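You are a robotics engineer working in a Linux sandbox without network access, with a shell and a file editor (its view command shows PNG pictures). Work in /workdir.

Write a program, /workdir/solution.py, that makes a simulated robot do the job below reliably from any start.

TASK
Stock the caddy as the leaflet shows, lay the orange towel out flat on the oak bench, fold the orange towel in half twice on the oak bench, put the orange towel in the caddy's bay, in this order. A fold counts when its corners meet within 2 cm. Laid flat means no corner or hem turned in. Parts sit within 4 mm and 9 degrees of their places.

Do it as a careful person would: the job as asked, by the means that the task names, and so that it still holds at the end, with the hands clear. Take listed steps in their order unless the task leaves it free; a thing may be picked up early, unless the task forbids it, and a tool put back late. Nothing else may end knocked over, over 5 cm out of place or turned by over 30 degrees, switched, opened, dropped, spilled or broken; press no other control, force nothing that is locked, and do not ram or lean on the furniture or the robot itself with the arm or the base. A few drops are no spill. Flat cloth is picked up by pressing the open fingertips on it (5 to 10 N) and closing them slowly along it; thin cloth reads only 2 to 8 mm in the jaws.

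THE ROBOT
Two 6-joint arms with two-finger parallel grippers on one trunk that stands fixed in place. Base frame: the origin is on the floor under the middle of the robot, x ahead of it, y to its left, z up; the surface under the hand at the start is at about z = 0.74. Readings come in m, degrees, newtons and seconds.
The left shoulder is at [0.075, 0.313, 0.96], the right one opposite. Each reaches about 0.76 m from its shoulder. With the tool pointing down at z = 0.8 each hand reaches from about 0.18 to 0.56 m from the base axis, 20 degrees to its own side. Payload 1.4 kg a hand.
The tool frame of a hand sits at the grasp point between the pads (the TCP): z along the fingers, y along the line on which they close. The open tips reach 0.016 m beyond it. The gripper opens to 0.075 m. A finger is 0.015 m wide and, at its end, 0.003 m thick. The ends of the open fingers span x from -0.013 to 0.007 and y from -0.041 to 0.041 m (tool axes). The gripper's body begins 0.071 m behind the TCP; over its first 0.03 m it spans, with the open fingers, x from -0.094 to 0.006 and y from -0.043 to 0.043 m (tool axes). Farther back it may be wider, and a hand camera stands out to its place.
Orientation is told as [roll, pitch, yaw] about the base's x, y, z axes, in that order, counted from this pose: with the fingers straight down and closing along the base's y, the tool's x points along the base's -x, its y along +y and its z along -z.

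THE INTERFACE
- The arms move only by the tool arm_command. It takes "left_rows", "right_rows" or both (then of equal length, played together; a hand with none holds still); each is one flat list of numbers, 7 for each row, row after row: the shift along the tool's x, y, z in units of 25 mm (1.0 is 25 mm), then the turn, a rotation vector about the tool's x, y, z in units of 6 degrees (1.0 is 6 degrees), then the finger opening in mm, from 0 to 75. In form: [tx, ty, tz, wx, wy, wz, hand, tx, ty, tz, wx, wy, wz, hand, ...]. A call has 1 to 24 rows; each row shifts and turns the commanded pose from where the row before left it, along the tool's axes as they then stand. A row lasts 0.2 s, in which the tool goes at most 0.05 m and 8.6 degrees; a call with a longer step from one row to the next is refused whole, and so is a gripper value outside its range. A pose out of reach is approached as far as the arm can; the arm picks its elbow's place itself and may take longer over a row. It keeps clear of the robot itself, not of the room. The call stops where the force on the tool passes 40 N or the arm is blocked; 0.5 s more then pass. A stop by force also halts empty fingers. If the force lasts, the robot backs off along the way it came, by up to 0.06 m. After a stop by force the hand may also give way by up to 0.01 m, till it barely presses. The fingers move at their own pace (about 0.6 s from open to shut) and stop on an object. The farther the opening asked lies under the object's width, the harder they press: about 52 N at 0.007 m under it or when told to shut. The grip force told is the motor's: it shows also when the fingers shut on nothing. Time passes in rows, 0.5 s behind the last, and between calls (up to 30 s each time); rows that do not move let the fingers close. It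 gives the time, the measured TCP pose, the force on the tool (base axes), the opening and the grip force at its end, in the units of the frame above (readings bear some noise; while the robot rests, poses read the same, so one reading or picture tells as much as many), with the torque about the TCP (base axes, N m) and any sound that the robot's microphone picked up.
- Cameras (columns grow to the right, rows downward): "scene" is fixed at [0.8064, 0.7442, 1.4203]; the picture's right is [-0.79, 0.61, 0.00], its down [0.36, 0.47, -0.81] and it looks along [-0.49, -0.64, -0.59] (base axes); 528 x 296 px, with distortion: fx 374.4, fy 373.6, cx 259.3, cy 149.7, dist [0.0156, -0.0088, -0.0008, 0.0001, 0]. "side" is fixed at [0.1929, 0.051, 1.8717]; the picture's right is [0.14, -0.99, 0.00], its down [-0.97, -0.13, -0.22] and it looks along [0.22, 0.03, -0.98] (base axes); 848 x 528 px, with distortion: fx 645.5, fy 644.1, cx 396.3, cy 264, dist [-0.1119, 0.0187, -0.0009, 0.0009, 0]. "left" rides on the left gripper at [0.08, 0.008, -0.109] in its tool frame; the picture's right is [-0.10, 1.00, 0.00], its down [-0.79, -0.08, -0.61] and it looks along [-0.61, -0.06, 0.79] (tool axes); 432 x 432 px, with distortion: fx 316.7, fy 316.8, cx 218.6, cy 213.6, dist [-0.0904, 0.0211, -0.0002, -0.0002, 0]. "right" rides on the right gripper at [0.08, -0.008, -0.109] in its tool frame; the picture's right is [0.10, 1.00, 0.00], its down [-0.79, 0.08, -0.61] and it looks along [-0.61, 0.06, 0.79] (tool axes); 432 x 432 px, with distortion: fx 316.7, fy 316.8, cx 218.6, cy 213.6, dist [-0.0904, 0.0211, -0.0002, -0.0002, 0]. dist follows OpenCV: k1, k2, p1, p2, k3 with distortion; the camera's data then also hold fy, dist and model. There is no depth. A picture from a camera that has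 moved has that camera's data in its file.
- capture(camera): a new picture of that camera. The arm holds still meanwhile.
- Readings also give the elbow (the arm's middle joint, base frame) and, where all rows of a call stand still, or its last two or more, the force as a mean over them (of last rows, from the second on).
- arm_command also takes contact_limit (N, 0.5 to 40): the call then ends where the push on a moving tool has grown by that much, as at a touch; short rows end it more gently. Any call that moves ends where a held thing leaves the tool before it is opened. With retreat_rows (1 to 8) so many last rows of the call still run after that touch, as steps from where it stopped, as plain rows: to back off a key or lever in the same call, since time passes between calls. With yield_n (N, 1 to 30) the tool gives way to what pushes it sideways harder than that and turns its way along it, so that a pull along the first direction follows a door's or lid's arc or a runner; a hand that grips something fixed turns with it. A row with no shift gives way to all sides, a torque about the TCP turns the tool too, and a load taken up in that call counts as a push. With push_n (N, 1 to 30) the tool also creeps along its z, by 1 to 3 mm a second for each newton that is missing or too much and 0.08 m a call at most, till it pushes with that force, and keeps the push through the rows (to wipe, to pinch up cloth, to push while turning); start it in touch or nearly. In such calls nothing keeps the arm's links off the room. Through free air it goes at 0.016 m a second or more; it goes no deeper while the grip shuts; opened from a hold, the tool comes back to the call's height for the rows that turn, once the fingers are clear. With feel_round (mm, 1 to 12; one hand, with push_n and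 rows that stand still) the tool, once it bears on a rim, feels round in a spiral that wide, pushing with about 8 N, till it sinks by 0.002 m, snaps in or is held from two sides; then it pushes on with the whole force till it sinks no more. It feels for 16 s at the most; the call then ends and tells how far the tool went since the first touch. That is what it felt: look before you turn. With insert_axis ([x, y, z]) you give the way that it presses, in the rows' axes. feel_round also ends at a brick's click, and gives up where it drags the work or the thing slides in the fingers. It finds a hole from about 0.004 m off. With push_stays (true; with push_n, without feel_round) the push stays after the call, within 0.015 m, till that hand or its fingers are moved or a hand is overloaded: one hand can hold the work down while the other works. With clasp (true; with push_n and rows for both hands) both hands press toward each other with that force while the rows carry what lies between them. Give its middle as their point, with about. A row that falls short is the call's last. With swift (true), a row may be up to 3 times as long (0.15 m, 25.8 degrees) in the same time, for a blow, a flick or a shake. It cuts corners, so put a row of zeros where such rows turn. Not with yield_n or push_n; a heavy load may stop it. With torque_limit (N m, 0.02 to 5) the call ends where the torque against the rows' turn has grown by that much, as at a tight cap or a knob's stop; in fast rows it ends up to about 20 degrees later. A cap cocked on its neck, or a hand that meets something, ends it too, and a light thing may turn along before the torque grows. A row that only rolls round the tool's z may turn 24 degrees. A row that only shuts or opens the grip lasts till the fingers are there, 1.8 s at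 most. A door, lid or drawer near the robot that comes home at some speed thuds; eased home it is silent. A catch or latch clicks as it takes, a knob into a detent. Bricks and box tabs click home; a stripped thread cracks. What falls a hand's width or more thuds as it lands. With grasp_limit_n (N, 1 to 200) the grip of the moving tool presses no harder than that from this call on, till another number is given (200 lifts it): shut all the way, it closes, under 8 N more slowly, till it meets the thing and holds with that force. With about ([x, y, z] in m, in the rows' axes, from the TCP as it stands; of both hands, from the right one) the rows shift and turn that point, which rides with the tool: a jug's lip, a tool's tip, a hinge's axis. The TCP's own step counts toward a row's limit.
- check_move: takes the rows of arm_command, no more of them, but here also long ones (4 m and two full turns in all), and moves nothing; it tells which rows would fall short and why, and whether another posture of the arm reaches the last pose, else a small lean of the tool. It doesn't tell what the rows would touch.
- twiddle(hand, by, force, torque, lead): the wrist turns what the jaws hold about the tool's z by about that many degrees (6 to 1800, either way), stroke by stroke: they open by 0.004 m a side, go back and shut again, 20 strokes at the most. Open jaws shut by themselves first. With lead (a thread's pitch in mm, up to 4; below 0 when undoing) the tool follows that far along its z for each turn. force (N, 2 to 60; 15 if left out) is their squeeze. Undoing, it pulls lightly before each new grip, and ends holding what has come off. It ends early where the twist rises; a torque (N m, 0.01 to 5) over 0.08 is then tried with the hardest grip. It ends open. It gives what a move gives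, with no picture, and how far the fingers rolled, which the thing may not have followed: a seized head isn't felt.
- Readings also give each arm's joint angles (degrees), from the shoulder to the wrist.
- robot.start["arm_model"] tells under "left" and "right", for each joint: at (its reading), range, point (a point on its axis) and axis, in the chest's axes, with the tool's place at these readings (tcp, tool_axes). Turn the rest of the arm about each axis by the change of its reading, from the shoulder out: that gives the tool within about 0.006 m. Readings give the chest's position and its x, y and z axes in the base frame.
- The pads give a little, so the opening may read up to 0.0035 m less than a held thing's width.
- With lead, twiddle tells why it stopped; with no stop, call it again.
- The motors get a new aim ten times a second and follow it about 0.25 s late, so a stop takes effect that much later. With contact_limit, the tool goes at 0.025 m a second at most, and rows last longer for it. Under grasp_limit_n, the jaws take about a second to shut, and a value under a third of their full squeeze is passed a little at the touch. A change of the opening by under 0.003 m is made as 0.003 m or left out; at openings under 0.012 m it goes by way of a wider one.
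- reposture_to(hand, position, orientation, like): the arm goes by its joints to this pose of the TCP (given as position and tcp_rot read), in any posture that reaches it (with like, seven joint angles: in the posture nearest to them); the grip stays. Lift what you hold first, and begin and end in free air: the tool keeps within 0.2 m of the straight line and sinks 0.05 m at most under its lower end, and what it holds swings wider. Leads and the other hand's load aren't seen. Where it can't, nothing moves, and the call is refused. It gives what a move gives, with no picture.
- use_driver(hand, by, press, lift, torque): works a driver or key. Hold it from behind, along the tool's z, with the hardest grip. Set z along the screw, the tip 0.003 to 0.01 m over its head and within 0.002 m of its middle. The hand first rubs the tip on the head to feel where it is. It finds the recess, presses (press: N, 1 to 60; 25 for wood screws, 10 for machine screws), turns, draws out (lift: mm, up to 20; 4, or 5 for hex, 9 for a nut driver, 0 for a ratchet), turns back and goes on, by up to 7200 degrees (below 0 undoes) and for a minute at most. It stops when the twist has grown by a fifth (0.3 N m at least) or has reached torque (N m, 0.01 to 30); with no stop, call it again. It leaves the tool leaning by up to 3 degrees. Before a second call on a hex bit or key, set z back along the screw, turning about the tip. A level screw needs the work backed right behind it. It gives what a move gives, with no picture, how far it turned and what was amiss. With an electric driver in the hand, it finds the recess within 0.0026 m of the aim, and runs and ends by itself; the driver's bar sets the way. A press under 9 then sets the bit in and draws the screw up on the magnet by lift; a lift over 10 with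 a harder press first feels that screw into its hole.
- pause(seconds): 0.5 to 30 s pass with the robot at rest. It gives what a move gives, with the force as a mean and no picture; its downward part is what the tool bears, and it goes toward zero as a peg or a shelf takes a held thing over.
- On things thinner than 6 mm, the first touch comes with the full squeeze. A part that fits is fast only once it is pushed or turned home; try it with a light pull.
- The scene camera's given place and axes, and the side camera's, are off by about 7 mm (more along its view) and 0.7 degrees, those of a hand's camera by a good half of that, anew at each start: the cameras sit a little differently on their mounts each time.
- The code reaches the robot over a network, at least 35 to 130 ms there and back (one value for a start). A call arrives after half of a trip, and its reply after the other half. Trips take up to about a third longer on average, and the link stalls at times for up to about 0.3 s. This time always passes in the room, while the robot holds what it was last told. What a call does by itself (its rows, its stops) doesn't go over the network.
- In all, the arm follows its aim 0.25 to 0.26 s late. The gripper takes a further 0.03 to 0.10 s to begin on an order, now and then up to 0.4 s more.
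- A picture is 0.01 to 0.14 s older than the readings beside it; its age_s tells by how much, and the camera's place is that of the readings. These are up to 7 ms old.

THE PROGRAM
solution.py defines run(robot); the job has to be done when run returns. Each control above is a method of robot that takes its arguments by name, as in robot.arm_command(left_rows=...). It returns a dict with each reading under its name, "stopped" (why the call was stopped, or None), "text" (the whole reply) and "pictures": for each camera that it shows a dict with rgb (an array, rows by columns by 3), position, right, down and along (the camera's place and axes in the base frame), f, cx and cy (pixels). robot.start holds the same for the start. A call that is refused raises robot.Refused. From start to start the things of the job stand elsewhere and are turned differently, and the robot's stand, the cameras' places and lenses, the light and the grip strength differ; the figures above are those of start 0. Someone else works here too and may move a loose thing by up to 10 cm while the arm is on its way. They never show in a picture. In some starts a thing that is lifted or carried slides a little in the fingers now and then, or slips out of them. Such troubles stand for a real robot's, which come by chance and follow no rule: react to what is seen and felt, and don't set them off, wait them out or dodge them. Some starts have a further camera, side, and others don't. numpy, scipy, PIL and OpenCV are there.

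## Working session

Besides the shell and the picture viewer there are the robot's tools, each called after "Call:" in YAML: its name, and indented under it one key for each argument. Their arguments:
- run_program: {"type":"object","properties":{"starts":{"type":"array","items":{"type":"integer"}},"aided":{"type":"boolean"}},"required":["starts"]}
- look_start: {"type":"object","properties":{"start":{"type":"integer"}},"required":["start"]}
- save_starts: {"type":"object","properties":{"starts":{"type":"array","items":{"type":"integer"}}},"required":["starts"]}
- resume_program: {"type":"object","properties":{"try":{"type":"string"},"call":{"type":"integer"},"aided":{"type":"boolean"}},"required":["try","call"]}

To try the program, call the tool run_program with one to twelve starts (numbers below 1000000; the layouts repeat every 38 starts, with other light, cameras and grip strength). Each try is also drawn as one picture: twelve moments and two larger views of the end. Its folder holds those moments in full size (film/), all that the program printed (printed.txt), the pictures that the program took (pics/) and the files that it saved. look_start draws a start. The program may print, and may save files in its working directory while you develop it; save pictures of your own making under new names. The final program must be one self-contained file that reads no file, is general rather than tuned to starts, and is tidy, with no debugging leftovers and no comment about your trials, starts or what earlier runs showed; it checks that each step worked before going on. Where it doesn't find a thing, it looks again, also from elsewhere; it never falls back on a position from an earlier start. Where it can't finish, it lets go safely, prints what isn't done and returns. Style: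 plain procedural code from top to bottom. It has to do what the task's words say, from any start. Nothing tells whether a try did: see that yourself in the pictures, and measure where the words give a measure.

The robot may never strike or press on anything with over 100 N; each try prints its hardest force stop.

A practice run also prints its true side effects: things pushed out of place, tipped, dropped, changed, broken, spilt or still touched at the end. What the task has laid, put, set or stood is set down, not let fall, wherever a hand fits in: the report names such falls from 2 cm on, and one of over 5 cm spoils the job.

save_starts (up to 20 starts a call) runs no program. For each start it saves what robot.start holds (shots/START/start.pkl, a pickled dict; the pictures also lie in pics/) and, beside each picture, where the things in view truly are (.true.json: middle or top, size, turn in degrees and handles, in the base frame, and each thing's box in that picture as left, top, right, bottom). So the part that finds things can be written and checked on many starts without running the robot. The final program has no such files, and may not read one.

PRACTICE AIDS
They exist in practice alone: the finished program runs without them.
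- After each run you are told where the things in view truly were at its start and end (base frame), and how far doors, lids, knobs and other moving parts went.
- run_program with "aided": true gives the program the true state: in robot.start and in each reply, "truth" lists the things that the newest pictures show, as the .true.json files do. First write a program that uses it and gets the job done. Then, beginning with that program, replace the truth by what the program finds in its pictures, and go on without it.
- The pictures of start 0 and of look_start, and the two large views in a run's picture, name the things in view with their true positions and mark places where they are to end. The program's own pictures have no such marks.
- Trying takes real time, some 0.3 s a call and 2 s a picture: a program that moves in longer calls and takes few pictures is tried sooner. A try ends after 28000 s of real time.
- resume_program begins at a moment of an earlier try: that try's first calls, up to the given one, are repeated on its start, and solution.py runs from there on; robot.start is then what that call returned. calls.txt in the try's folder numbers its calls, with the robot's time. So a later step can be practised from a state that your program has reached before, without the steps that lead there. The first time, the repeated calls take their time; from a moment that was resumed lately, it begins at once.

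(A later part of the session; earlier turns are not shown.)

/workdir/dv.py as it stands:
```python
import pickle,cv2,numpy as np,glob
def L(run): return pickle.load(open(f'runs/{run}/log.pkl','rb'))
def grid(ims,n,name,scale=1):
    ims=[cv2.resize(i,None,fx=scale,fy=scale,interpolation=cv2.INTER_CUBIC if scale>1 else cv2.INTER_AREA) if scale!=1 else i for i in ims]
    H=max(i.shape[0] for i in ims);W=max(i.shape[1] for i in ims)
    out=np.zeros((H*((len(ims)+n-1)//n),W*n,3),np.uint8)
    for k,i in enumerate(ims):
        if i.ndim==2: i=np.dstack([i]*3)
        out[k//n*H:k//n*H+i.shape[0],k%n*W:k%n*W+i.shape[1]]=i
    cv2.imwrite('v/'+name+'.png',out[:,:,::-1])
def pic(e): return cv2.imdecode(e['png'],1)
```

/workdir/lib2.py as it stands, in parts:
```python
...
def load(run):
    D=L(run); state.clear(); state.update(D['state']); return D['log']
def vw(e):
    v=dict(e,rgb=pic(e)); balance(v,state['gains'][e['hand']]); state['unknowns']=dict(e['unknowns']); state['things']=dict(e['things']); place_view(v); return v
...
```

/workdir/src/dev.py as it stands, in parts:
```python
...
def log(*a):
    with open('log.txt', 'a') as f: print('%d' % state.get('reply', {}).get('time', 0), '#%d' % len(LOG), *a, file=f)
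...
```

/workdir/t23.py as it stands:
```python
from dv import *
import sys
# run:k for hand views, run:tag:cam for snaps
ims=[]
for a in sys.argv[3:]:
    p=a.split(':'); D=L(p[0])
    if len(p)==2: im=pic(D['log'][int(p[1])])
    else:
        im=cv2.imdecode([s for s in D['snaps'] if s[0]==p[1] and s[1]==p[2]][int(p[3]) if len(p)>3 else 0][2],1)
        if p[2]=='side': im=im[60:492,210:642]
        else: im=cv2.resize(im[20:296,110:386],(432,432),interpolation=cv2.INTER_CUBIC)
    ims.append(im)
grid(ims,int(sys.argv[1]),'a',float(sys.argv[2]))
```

View /workdir/v/b.png

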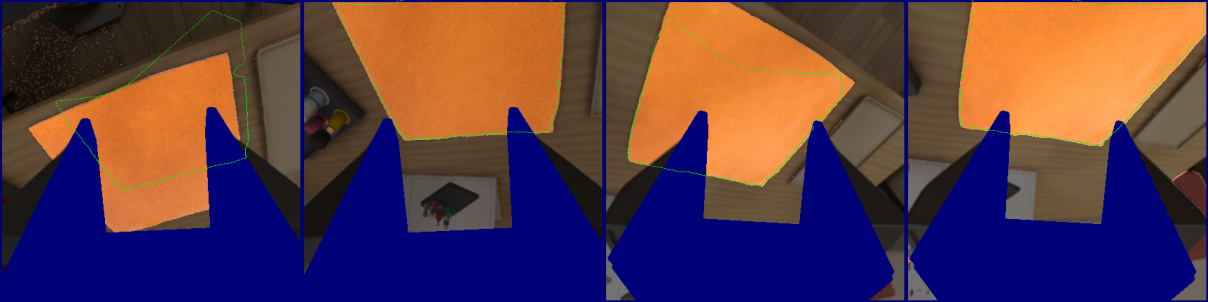

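```bash
cd /workdir && export OMP_NUM_THREADS=1; sed -n 1,110p src/cal.py; python - <<'E'
from lib2 import *
Lg=load('033_start43')
for k in (125,131,135):
    e=Lg[k]; v=vw(e); print(k,e['hand'],e['joints'].round(1),e['t'].round(3),v['t'].round(3),e['R'][:,2].round(2),v['R'][:,2].round(2),e['opening'])
E
grep -n -E "^ *[0-9]+.* 11(6[5-9]|7[0-5])\." runs/033_start43/calls.txt | cut -c1-200
```

```text
# ---------------------------------------------------------------- calibration
# The readings come from the motors. Each arm has nineteen unknowns, fitted to all that the cameras saw:
# six joint offsets and a twist of the hand (degrees), shifts of the hand and of the whole arm (mm),
# and the turn (degrees) and shift (mm) of its camera on the mount.

UNKNOWN_SIZES = np.array([0.11, 0.11, 0.08, 2.9, 1.8, 2.4, 0.9, 0.6, 0.5, 0.9, 0.7, 0.9, 0.7, 0.3, 0.3, 0.3, 2.5, 2.6, 4.2])
UNKNOWNS = len(UNKNOWN_SIZES)
USUAL_POSTURE = np.array([0.0, 25.0, 80.0, 75.0, 90.0, 0.0])
VIEW_NOISE = np.array([0.0008] * 3 + [math.radians(0.12)] * 3)
FINGERTIP = np.array([0.0063, 0.0397, 0.016])
state = {}


@functools.lru_cache(8)
def base_error(hand, pitch, swing, roll):
    """The shift and tilt of the whole arm by which the readings are about right in the usual posture, despite the wrist's offsets."""
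    usual = pose_for(hand, USUAL_POSTURE + [0, 0, 0, pitch, swing, roll])[0] - pose_for(hand, USUAL_POSTURE)[0]
    return np.array([0.0035, 0.00135 * swing, -0.0013]) - usual, rot(np.radians([0.044 * pitch * np.sign(ARM_BASE[hand][1]), -0.86, 0]))


def true_pose(hand, q, unknowns=None):
    """Where the tool truly is at these joint readings."""
    u = state["unknowns"][hand] if unknowns is None else unknowns
    upper, fore, wrist = np.sin(np.radians([q[1], q[1] + q[2] - FOREARM_BEND, q[1] + q[2] + q[3]]))
    sag = [0.0032 * q[0] - 0.226 * u[4] + 0.031 * u[5], 0.93 + 0.29 * upper - 0.4 * fore, 0.5 * fore - 0.375, 0.4 + 0.55 * wrist, 0.0071 * (90 - q[4]), 0]
    p, R = pose_for(hand, q + sag + u[:6])
    R = R @ rot(UP * math.radians(u[6]))
    shift, tilt = base_error(hand, *u[3:6])
    p = p + shift + (R @ (u[7:10] + [-0.8, 0, -1.24]) + u[10:13] - 1.6 * heading(q[0])) / 1000.0
    return ARM_BASE[hand] + tilt @ (p - ARM_BASE[hand]), tilt @ R


def read_joints(hand, p, R):
    """The joint readings at which the tool truly stands at p, R."""
    aim, axes = p, R
    for _ in range(4):
        q = joints_for(hand, aim, axes)
        (got, got_axes), (plain, plain_axes) = true_pose(hand, q), pose_for(hand, q)
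        aim, axes = p + plain - got, plain_axes @ got_axes.T @ R
    return joints_for(hand, aim, axes)


def mount_of(hand, unknowns=None):
    u = state["unknowns"][hand] if unknowns is None else unknowns
    place, axes = state["mount"][hand]
    return place + axes @ u[16:] / 1000.0, axes @ rot(np.radians(u[13:16]))


def camera_pose(hand, q, unknowns=None):
    p, R = true_pose(hand, q, unknowns)
    place, axes = mount_of(hand, unknowns)
    return p + R @ place, R @ axes


def finger_points(opening):
    """Corners of the two fingers and of the bar behind them, in tool axes."""
    blade = np.array([[0.008, 0, 0.016], [0.008, 0.003, 0.016], [-0.008, 0, 0.016], [-0.014, 0, 0.011], [-0.09, 0, -0.04],
                      [-0.09, 0.012, -0.045], [-0.044, 0.028, -0.042], [0.002, 0.009, -0.042], [0.002, 0, -0.042], [-0.09, 0.02, -0.07], [-0.02, 0.028, -0.07]])
    bar = np.array([[x, y, z] for x in (-0.09, -0.016) for y in (-0.06, 0.06) for z in (-0.05, -0.075)])
    return [(blade + [0, opening / 2, 0]) * [1, side, 1] for side in (-1, 1)] + [bar]


def place_view(view):
    """Gives a hand camera's view its true place, and marks what the gripper leaves clear."""
    hand = view["hand"]
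    view["t"], view["R"] = camera_pose(hand, view["joints"])
    view["tool"] = true_pose(hand, view["joints"])
    clear = np.zeros(view["rgb"].shape[:2], np.uint8)
    clear[3:-3, 3:-3] = 1
    for part in finger_points(view["opening"]):
        pixels = project(view, view["tool"][0] + part @ view["tool"][1].T)
        hull = cv2.convexHull(pixels[pixels[:, 0] > -9000].astype(np.int32))
        cv2.fillConvexPoly(clear, hull, 0)
        cv2.polylines(clear, [hull], True, 0, 5 if hand in state["tips"] else 30)
    view["clear"] = clear.astype(np.float32)


def hand_view(hand, picture, opening):
    view = view_of(picture)
    place, axes = state["mount"][hand]
    R = view["R"] @ axes.T
    view.update(hand=hand, joints=joints_for(hand, view["t"] - R @ place, R), opening=opening)
    balance(view, state["gains"][hand])
    place_view(view)
    return view


def find_fingertips(views):
    """Rays to the two open fingertips, in camera axes. The fingers are what stays dark in all the views."""
    hand = views[0]["hand"]
    bright = np.max([v["colour"].max(2) / np.percentile(v["colour"].max(2), 93) for v in views], axis=0)
    camera = dict(views[0], t=state["mount"][hand][0], R=state["mount"][hand][1])
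    tips = []
    for side in (-1, 1):
        u, v = np.round(project(camera, FINGERTIP * [1, side, 1])).astype(int)
        window = cv2.resize(bright[v - 36:v + 50, u - 40:u + 40], None, fx=4, fy=4, interpolation=cv2.INTER_CUBIC)
        level = (np.percentile(window[-40:], 15) + np.median(window[:80])) / 2
        labels = ndimage.label(window < level)[0]
        bottom = labels[-1][labels[-1] > 0]
        if not len(bottom):
            return None
        rows, columns = np.nonzero(labels == np.bincount(bottom).argmax())
        near = rows < rows.min() + 12
        if rows.min() == 0 or not 12 < np.ptp(columns[near]) < 48:
            return None
        tips.append([u - 40 + (columns[near].mean() + 0.5) / 4 - 0.5, v - 36 + rows.min() / 4 - 0.5])
    found = rays(camera, tips)
    span = np.linalg.norm(FINGERTIP - camera["t"]) * (found[1] - found[0])
125 left [-33.5   9.5  94.9  75.3  92.9 -17.1] [0.206 0.164 1.075] [0.206 0.164 1.075] [ 0.65 -0.22 -0.73] [ 0.65 -0.22 -0.73] 0.0749
131 left [-32.    6.4  98.9  73.6  92.9 -16.1] [0.2   0.176 1.071] [0.2   0.176 1.071] [ 0.66 -0.22 -0.72] [ 0.66 -0.22 -0.72] 0.0749
135 left [-29.3  16.4  86.7  77.4  91.1 -14.5] [0.242 0.165 1.076] [0.242 0.165 1.076] [ 0.63 -0.21 -0.75] [ 0.63 -0.21 -0.75] 0.0749
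778:778 1167.3 s arm_command
779:779 1171.9 s arm_command
780:780 1172.0 s capture
781:781 1174.0 s arm_command
782:782 1174.0 s capture
```

```bash
cd /workdir && export OMP_NUM_THREADS=1; python t23.py 3 0.8 033_start43:125 033_start43:131 033_start43:135; ls runs/033_start43/pics | sed -n '1,3p;$p'; python - <<'E'
import json,glob,cv2,numpy as np,pickle
D=pickle.load(open('/workdir/runs/033_start43/log.pkl','rb'))
ref=cv2.imdecode(D['log'][131]['png'],1)[:,:,::-1]
for f in sorted(glob.glob('/workdir/runs/033_start43/pics/*left.png')):
    if np.array_equal(cv2.imread(f),ref): print(f, open(f[:-4]+'.json').read()[:900])
E
```

```text
000_left.json
000_left.png
000_right.json
997_scene.png
/workdir/runs/033_start43/pics/831_left.png {"position": [0.2025, 0.1821, 1.081], "right": [0.3687, 0.9285, 0.0455], "down": [0.7083, -0.3124, 0.633], "along": [0.6019, -0.2012, -0.7729], "f": 316.7, "cx": 218.6, "cy": 213.6, "fy": 316.8, "dist": [-0.0904, 0.0211, -0.0002, -0.0002, 0], "model": "radial", "age_s": 0.026}
```

View /workdir/v/a.png

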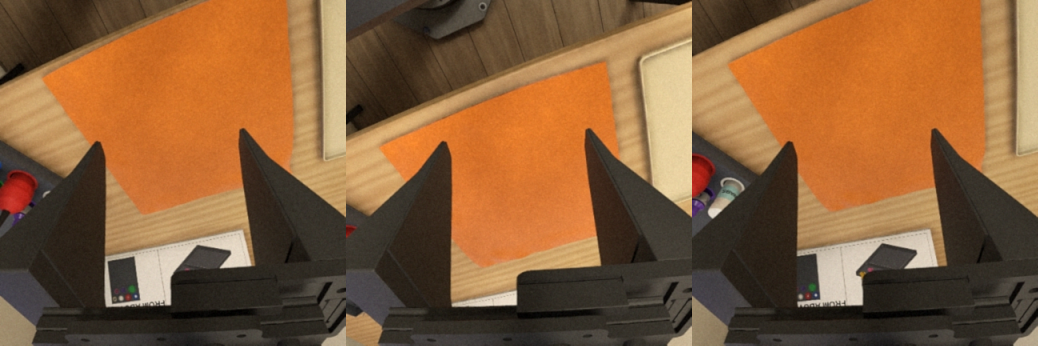

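```bash
cd /workdir; wc -l src/*.py; cat src/towel.py | sed -n 1,330p
```

```text
    81 src/bench.py
   175 src/cal.py
    43 src/cam.py
    57 src/dev.py
    56 src/devmore.py
    63 src/devmotion.py
    74 src/job.py
    96 src/kin.py
   341 src/move.py
    54 src/see.py
   231 src/see2.py
   414 src/stock.py
   202 src/survey.py
   624 src/towel.py
  2511 total


# ---------------------------------------------------------------- seeing the towel

SIDE = 0.31
FINE = 0.002
CLOTH_Z = BENCH_Z + 0.003


def cloth_map(views, middle, z=CLOTH_Z):
    """The towel as seen from above: its mask on a fine grid, how deep inside it each cell lies, and its outline, anticlockwise."""
    span = np.arange(-0.32, 0.32, FINE)
    origin = np.array([middle[0] + span[0], middle[1] + span[0], z])
    share, seen = share_of(views, "orange", np.stack(np.broadcast_arrays(middle[0] + span[:, None], middle[1] + span[None, :], z), -1))
    labels, count = ndimage.label(ndimage.binary_closing(ndimage.binary_opening(share > 0.5, iterations=2), iterations=2))
    if not count or np.bincount(labels.ravel())[1:].max() * FINE ** 2 < 0.004:
        return None
    mask = ndimage.binary_erosion(ndimage.binary_fill_holes(labels == 1 + np.argmax(np.bincount(labels.ravel())[1:])))
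    cells = max(cv2.findContours(mask.T.astype(np.uint8), cv2.RETR_EXTERNAL, cv2.CHAIN_APPROX_NONE)[0], key=len)[::-1, 0]
    ring = ndimage.gaussian_filter1d(cells * FINE, 1.0, axis=0, mode="wrap")
    run = np.concatenate([[0], np.cumsum(np.linalg.norm(np.roll(ring, -1, 0) - ring, axis=1))])
    outline = np.column_stack([np.interp(np.arange(0, run[-1], FINE), run[:-1], ring[:, k], period=run[-1]) for k in (0, 1)])
    return {"origin": origin, "mask": mask, "outline": origin + np.pad(outline, ((0, 0), (0, 1))), "area": mask.sum() * FINE ** 2,
            "depth": FINE * (ndimage.distance_transform_edt(mask) - ndimage.distance_transform_edt(~mask)).astype(np.float32),
            "middle": origin + np.append(np.argwhere(mask).mean(0) * FINE, 0), "unseen": int((ndimage.binary_dilation(mask, iterations=3) & ~mask & (seen == 0)).sum())}


def depth_in(cloth, points):
    """How far inside the towel's outline the points lie."""
    return sample(cloth["depth"] + 1, (np.asarray(points) - cloth["origin"])[..., 1::-1] / FINE) - 1


def corners_of(cloth, reach=0.026):
    """The sharp corners of the outline: place, angle, and the ways along the two edges."""
    outline, k = cloth["outline"], round(reach / FINE)
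    after, before = np.roll(outline, -k, 0) - outline, np.roll(outline, k, 0) - outline
    angle = np.degrees(np.arctan2(np.cross(after, before)[:, 2], (after * before).sum(1))) % 360
    sharpest = np.nonzero((angle == ndimage.minimum_filter1d(angle, 2 * k + 1, mode="wrap")) & (angle < 135))[0]
    return [{"at": outline[i] - 0.002 * unit(after[i] + before[i]), "angle": angle[i], "index": i} for i in sharpest]


def whole_hems(cloth):
    """The stretches of the outline that are straight, as long as a side and end in corners: how far each is from that, and its ends, anticlockwise."""
    corners, hems = corners_of(cloth), []
    for a in corners:
        for b in corners:
            chord = b["at"] - a["at"]
            if abs(np.linalg.norm(chord) - SIDE) < 0.025 and max(a["angle"], b["angle"]) < 122:
                between = np.roll(cloth["outline"], -a["index"], 0)[:(b["index"] - a["index"]) % len(cloth["outline"])]
                bend = np.abs((between - a["at"]) @ cross(UP, unit(chord))).max()
                if bend < 0.025:
                    hems.append((150 * abs(np.linalg.norm(chord) - SIDE + 0.005) + 80 * bend + 0.04 * (abs(a["angle"] - 95) + abs(b["angle"] - 95)), a["at"], b["at"]))
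    return hems


def box_of(cloth):
    """The four corners, anticlockwise, of the straight sides that best fit the outline."""
    outline = cloth["outline"]
    box = np.pad(cv2.boxPoints(cv2.minAreaRect((outline[:, :2] * 1000).astype(np.float32))) / 1000.0, ((0, 0), (0, 1))) + outline[0, 2] * UP
    box = box[np.argsort([bearing(corner - box.mean(0)) for corner in box])]
    normals, offsets = [], []
    for a, b in zip(box, np.roll(box, -1, 0)):
        along, inward = ((outline - a) @ np.column_stack([unit(b - a), cross(UP, unit(b - a))])).T
        own = (np.abs(along / np.linalg.norm(b - a) - 0.5) < 0.4) & (inward < 0.3 * np.linalg.norm(box - np.roll(box, 1, 0), axis=1).min())
        slope, start = np.polyfit(along[own], inward[own], 1) if own.sum() > 5 else (0.0, 0.0)
        normals.append(cross(UP, unit(b - a)) - slope * unit(b - a))
        offsets.append(normals[-1] @ a + start)
    return np.array([np.linalg.solve([normals[k - 1], normals[k], UP], [offsets[k - 1], offsets[k], outline[0, 2]]) for k in range(4)])


def shows_as(cloth, least, most):
    """Whether the towel fills a box whose short and long sides lie between these lengths."""
    box = box_of(cloth)
    sides = np.linalg.norm(box - np.roll(box, 1, 0), axis=1).reshape(2, 2)
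    sides = sides[:, np.argsort(sides.sum(0))]
    log('shape', np.round(box[:, :2], 3).tolist(), (sides.T * 1000).round().tolist(), depth_in(cloth, box).round(3), round(cloth['area'] / sides.mean(0).prod(), 3))  #dev
    return (sides > least).all() and (sides < most).all() and cloth["area"] > 0.97 * sides.mean(0).prod() and depth_in(cloth, box).min() > -0.013


def is_flat(cloth):
    """Whether the towel shows as its whole square, with no corner or hem turned in."""
    return shows_as(cloth, SIDE - 0.012, SIDE + 0.016)


def note_towel(middle, way=heading(0), half=(SIDE / 2, SIDE / 2), height=0.05):
    state["things"]["towel"] = {"name": "towel", "at": np.array([*middle[:2], BENCH_Z]), "axes": rot(UP * math.radians(bearing(way))), "half": np.array(half), "top": BENCH_Z + height}


def see_towel(z=CLOTH_Z):
    """Both hands look down on the towel in turn. Where it isn't, they look over the bench for it."""
    for _ in range(3):
        views, middle = [], state["things"].get("towel", {}).get("at")
        for hand in OTHER if middle is not None else ():
            park(OTHER[hand])
            state["grip"][hand] = 75.0
            for shift, tilt in ((-0.05, -15), (0.06, -5)):
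                views.append(look_at(hand, middle + [shift, 0, 0], -0.6 * bearing(middle - ARM_BASE[hand]), tilt, 0.38))
        park("right")
        cloth = cloth_map([view for view in views if view], middle, z) if any(views) else None
        if cloth:
            box = box_of(cloth)
            note_towel(box.mean(0), box[1] - box[0], np.linalg.norm(box[1:3] - box[:2], axis=1) / 2)
            CLOTHS.append(cloth); snap('seen', ('side',) * ('side' in state['robot'].start['pictures']) or ('scene',))  #dev
            if cloth["unseen"] < 10 or np.linalg.norm(box.mean(0) - middle) < 0.03:
                return cloth
        else:
            park("left")
            note_heap(look_over(OUTLOOKS))
    return cloth


def edge_shift(view, start, end, outward):
    """How far outward of this line the view shows the towel's edge, or 0 if it doesn't show it."""
    steps = np.arange(-0.04, 0.04, 0.001)
    pixels = project(view, np.linspace(start, end, 16)[:, None] + steps[:, None] * outward)
    clear, orange = sample(view["clear"], pixels) > 0.99, sample(colour_mask(view, "orange"), pixels) > 0.5
    inside, beyond = (ndimage.minimum_filter1d(clear & part, 7, axis=1) for part in (orange, ~orange))
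    found = np.array([steps[4 + np.argmax(row)] + 0.0005 for row in inside[:, :-8] & beyond[:, 8:] if row.any()])
    agreeing = max((found[np.abs(found - shift) < 0.003] for shift in found), key=len, default=[])
    log('edge', len(found), len(agreeing), np.round(np.mean(agreeing), 4) if len(agreeing) else '')  #dev
    return float(np.mean(agreeing)) if len(agreeing) >= 4 else 0.0


# ---------------------------------------------------------------- handling cloth
# A hold is where the fingertips touch the cloth and how the hand is turned: x, y, z, yaw, tilt and lean.
# The tilt keeps both fingertips level; the lean raises the left one.

TIP = np.array([0.005, 0.0, 0.016])
RACK_ENDS = np.array([[x, y, -0.12] for x in (-0.094, 0.006) for y in (-0.1, 0.1)])
LOW_TILTS, HIGH_TILTS = range(-12, 43, 6), range(-11, 71, 9)
GOOD = 6.0
SIDES = {"left": 1, "right": -1}


def hold_pose(hold):
    R = rot(heading(hold[3]) * math.radians(hold[5])) @ tool_axes(hold[3], hold[4])
    return hold[:3] - R @ TIP, R


def hold_now(hand):
    p, R = tool_now(hand)
    yaw, lean, back = Rotation.from_matrix(R @ TOOL_DOWN.T).as_euler("ZXY", degrees=True)
    return np.array([*(p + R @ TIP), yaw, -back, lean])


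def shifted(hold, shift):
    return hold + np.pad(shift, (0, 3))


def above(hold, height):
    return shifted(hold, height * UP)


def lead(stations, step=0.02, **options):
    """Leads the hands together through the stations, each of which gives a hold for every hand."""
    stations = [{hand: hold_now(hand) for hand in stations[0]}] + list(stations)
    paths = {hand: [] for hand in stations[0]}
    for a, b in zip(stations, stations[1:]):
        count = max(steps_between(hold_pose(a[hand]), hold_pose(b[hand]), step) for hand in paths)
        for hand in paths:
            paths[hand] += [read_joints(hand, *hold_pose(hold)) for hold in np.linspace(a[hand], b[hand], count + 1)[1:]]
    return command(paths, **options)


def ease(hand, hold, opening=0.04):
    """The merit of a hold: the degrees that the joints have left there, or 1 for each 3 mm of clearance."""
    p, R = hold_pose(hold)
    reach, to_trunk = within_reach(hand, (p, R)), outside(*((p + RACK_ENDS @ R.T)[:, ::2] - [0.12, 0.87]).T).min()
    return min(reach, min(clearance(hand, (p, R), opening, None, ("towel", "bench")), to_trunk) / 0.003 - 2, GOOD) if reach > -8 else reach


def best_of(candidates, merits):
    """The first of the candidates whose least merit is the highest, after that merit."""
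    best = -math.inf, None
    for candidate in candidates:
        least = GOOD
        for merit in merits(candidate):
            least = min(least, merit)
            if least <= best[0] + 0.1:
                break
        else:
            best = least, candidate
        if best[0] >= GOOD:
            break
    return best


def hold_options(hand, places, tilt, tilts, opening=0.04):
    """Holds at these places, rows of cost, point, yaw and lean, with each tilt: their merits and the holds, the best first."""
    options = [(min(merit, 4 * merit) - cost - 0.04 * abs(hold[4] - tilt), hold) for cost, point, yaw, lean in places
               for hold in (np.array([*point, yaw, t, lean]) for t in tilts) for merit in [ease(hand, hold, opening)]]
    return sorted(options, key=lambda option: -option[0])[:40]


def best_station(options):
    """The holds, one from each hand's options, that suit best and keep the arms apart, after their merit."""
    if len(options) == 1:
        return next((choices[0][0], {hand: choices[0][1]}) for hand, choices in options.items())
    left, right = ([(merit, hold, arm_balls(hand, read_joints(hand, *hold_pose(hold)))) for merit, hold in options[hand]] for hand in OTHER)
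    merit, a, b = max(((min(a[0], b[0]) + 0.5 * max(a[0], b[0]) + 1000 * min(apart(a[2], b[2]) - 0.012, 0), a[1], b[1]) for a in left for b in right), key=lambda choice: choice[0])
    return merit / 1.5, {"left": a, "right": b}


def station(wishes, twists=(0, -12, 12, -28, 28), leans=(1.0, 0.6, 0.3, 0.0)):
    """The holds nearest to the wished ones that the hands can take, at the same points."""
    tilts = LOW_TILTS if min(wish[2] for wish in wishes.values()) < 0.8 else HIGH_TILTS
    merit, holds = best_station({hand: hold_options(hand, [(0.1 * abs(twist) + 0.08 * abs(lean - wish[5]), wish[:3], wish[3] + twist, lean)
                                                           for twist in twists for lean in {part * wish[5] for part in leans}], wish[4], tilts) for hand, wish in wishes.items()})
    log('station', round(merit, 1), {h[0]: np.round(v, 3).tolist() for h, v in holds.items()})  #dev
    return holds


def pinch_places(cloth, corner, yaw, opening, margin):
    """For yaws about this one, the place nearest to the corner that has both open fingertips on the cloth."""
    span = np.arange(-0.08, 0.081, 0.002)
    points, places = corner + np.stack(np.meshgrid(span, span, [0.0]), -1).reshape(-1, 3), []
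    for turn in range(-165, 166, 15):
        tips = [points + s * (opening / 2 + 0.002) * heading(yaw + turn + 90) + a * heading(yaw + turn) for s in (-1, 1) for a in (-0.002, 0.004)]
        far = np.linalg.norm(points - corner, axis=1) + (np.min([depth_in(cloth, tip) for tip in tips], axis=0) < margin)
        places.append((0.05 * abs(turn) + 150 * max(0.0, far.min() - 0.5 * opening - 1.5 * margin), points[np.argmin(far)], yaw + turn, 0.0))
    return places


def bear_on(hand, hold, force):
    """Lowers the fingers in small steps till they rest, and bears on them."""
    for _ in range(8):
        gap = hold_now(hand)[2] - hold[2]
        if gap < 0.001 or (nudge(hand, min(gap, 0.004))[2] > -0.0008 and gap < 0.003):
            break
    for push in (2.0, force):
        for _ in range(4):
            if press(hand, TIP, push)[2] > -0.0012:
                break
    log('pressed', hand, np.round((hold_now(hand) - hold) * [1000, 1000, 1000, 1, 1, 1], 1), state['reply'][hand + '_contact_force'], extra())  #dev


def touch_down(hand, hold, opening, force):
    """Sets the open fingers on the cloth. False if the hand doesn't get there."""
    state["grip"][hand] = 1000 * opening
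    travel(hand, hold_pose(above(hold, 0.03)), ("towel",))
    lead([{hand: above(hold, 0.012)}], 0.008)
    settle(hand, hold_pose(above(hold, 0.008))[0], 0.0015)
    if np.linalg.norm((hold_now(hand) - hold)[:3]) > 0.02:
        return False
    bear_on(hand, hold, force)
    return True


def close_on(holds, force, keep_still=np.zeros(3)):
    """Closes the fingers slowly along the cloth, but for those on the side keep_still. Gives the holds as they then are."""
    for _ in range(3):
        rows, count = {}, int(max(width_now(hand) for hand in holds) / 0.004) + 1
        for hand in holds:
            (p, R), width, closing = state["aim"][hand], width_now(hand), heading(holds[hand][3] + 90)
            shift = width / 2 * np.sign(closing @ keep_still) * closing
            state["aim"][hand], state["grip"][hand] = (p + shift, R), 0.0
            rows[hand] = [[*(shift @ R / count / 0.025), 0, 0, 0, 1000 * w] for w in np.linspace(width, 0, count + 1)[1:]] + [STILL + [0.0]] * 2
        if not play(rows, grasp_limit_n=200):
            break
        for hand in holds:
            state["grip"][hand] = 1000 * width_now(hand)
            press(hand, TIP, force)
    for hand in holds: log('closed', hand, np.round((hold_now(hand) - holds[hand]) * [1000, 1000, 1000, 1, 1, 1], 1), state['reply'][hand + '_contact_force'], width_now(hand), extra())  #dev
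    return {hand: np.array([*hold_now(hand)[:2], *hold[2:]]) for hand, hold in holds.items()}


def has_cloth(hands, least):
    return all(width_now(hand) > least for hand in hands)


def release(hands, opening, way, sweep=0.04):
    """Opens the fingers just over the bench, strokes what they held flat along the way, and lifts the hands."""
    holds = {hand: hold_now(hand) for hand in hands}
    for hand in holds:
        state["grip"][hand] = 1000 * opening
    for ahead, height in ((min(0.35 * opening, sweep), 0.003), (sweep, 0.008)):
        lead([{hand: shifted(hold, ahead * way + height * UP) * [1, 1, 1, 1, 1, 1 - 0.6 * ahead / sweep] for hand, hold in holds.items()}], 0.008, touching=True)
    lead([{hand: above(hold_now(hand), 0.05) for hand in holds}], 0.01)


def pinch(holds, opening, force, inward, least):
    """Presses the open fingers on the cloth, closes the outer one along it and lifts a little.

    Gives the holds with the fingers shut where the inner one stood, or lets go again if the jaws hold too little."""
    if all(touch_down(hand, hold, opening, force) for hand, hold in holds.items()):
        for hand in holds: look(hand)  #dev
        closing = {hand: heading(hold[3] + 90) for hand, hold in holds.items()}
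        inner = {hand: hold_now(hand)[:2] + opening / 2 * np.sign(closing[hand] @ inward) * closing[hand][:2] for hand in holds}
        lead([{hand: above(hold, 0.01) for hand, hold in close_on(holds, force, inward).items()}], 0.004)
        if has_cloth(holds, least):
            return {hand: np.array([*inner[hand], *hold[2:]]) for hand, hold in holds.items()}
    log('PINCH FAILED', [width_now(hand) for hand in holds])  #dev
    release(holds, opening, -inward, 0.015)
    return None


def carry(stations, least, step=0.015):
    """Leads the hands through the stations with the cloth. False if they lose it or don't get there."""
    for _ in range(3):
        if not lead(stations, step, touching=True) or not has_cloth(stations[0], least):
            break
        away = [sum(np.linalg.norm((hold_now(hand) - hold)[:3]) for hand, hold in holds.items()) for holds in stations]
        stations = stations[min(int(np.argmin(away)) + 1, len(stations) - 1):]
    return has_cloth(stations[0], least) and all(np.linalg.norm((hold_now(hand) - hold)[:3]) < 0.04 for hand, hold in stations[-1].items())


# ---------------------------------------------------------------- making room

def patch_points(middle, ahead):
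    span = np.linspace(-SIDE / 2, SIDE / 2, 11)
    return middle + np.array([[a, b] for a in span for b in span if max(abs(a), abs(b)) > SIDE / 2 - 0.001]) @ [ahead, cross(UP, ahead)]


def best_patch():
    """The best patch of the bench for the spread towel: its merit, its middle and the way that its far hem faces."""
    def merits(patch):
        _, middle, ahead = patch
        yield GOOD - 25 * max(0.0, middle[1] - 0.08)
        for without, more in ((("leaflet",), 0.0), ((), 0.008)):
            room = gaps(patch_points(middle, ahead), ("bench", "towel") + without).min() + more
            yield min(room / 0.004, (room - 0.01) / 0.0005)
        for hand, side in (("right", -1), ("left", 1)):
            holds = [np.array([*(middle + (SIDE / 2 - 0.012) * ahead + side * (SIDE / 2 - inset) * cross(UP, ahead)), bearing(ahead) - side * yaw, tilt, 0])
                     for inset in (0.025, 0.055) for yaw, tilt in ((90, 12), (75, 24), (60, 18), (60, 30), (45, 24), (45, 30), (45, 36))]
            yield best_of(holds, lambda hold: [3 + ease(hand, hold)])[0]

    liked = max(state["front"] + 0.018, 0.27)
    patches = [(abs(y) + 0.006 * abs(turn) + 3 * abs(near - liked), np.array([near + SIDE / 2 * (1 + math.sin(math.radians(abs(turn)))), y, CLOTH_Z]), heading(turn))
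               for turn in (0, -6, 6, -12, 12) for near in liked + np.arange(-0.035, 0.03, 0.007) if near > state["front"] + 0.008 for y in np.arange(-0.1, 0.2, 0.008)]
    merit, (_, middle, ahead) = best_of(sorted(patches, key=lambda patch: patch[0]), merits)
```

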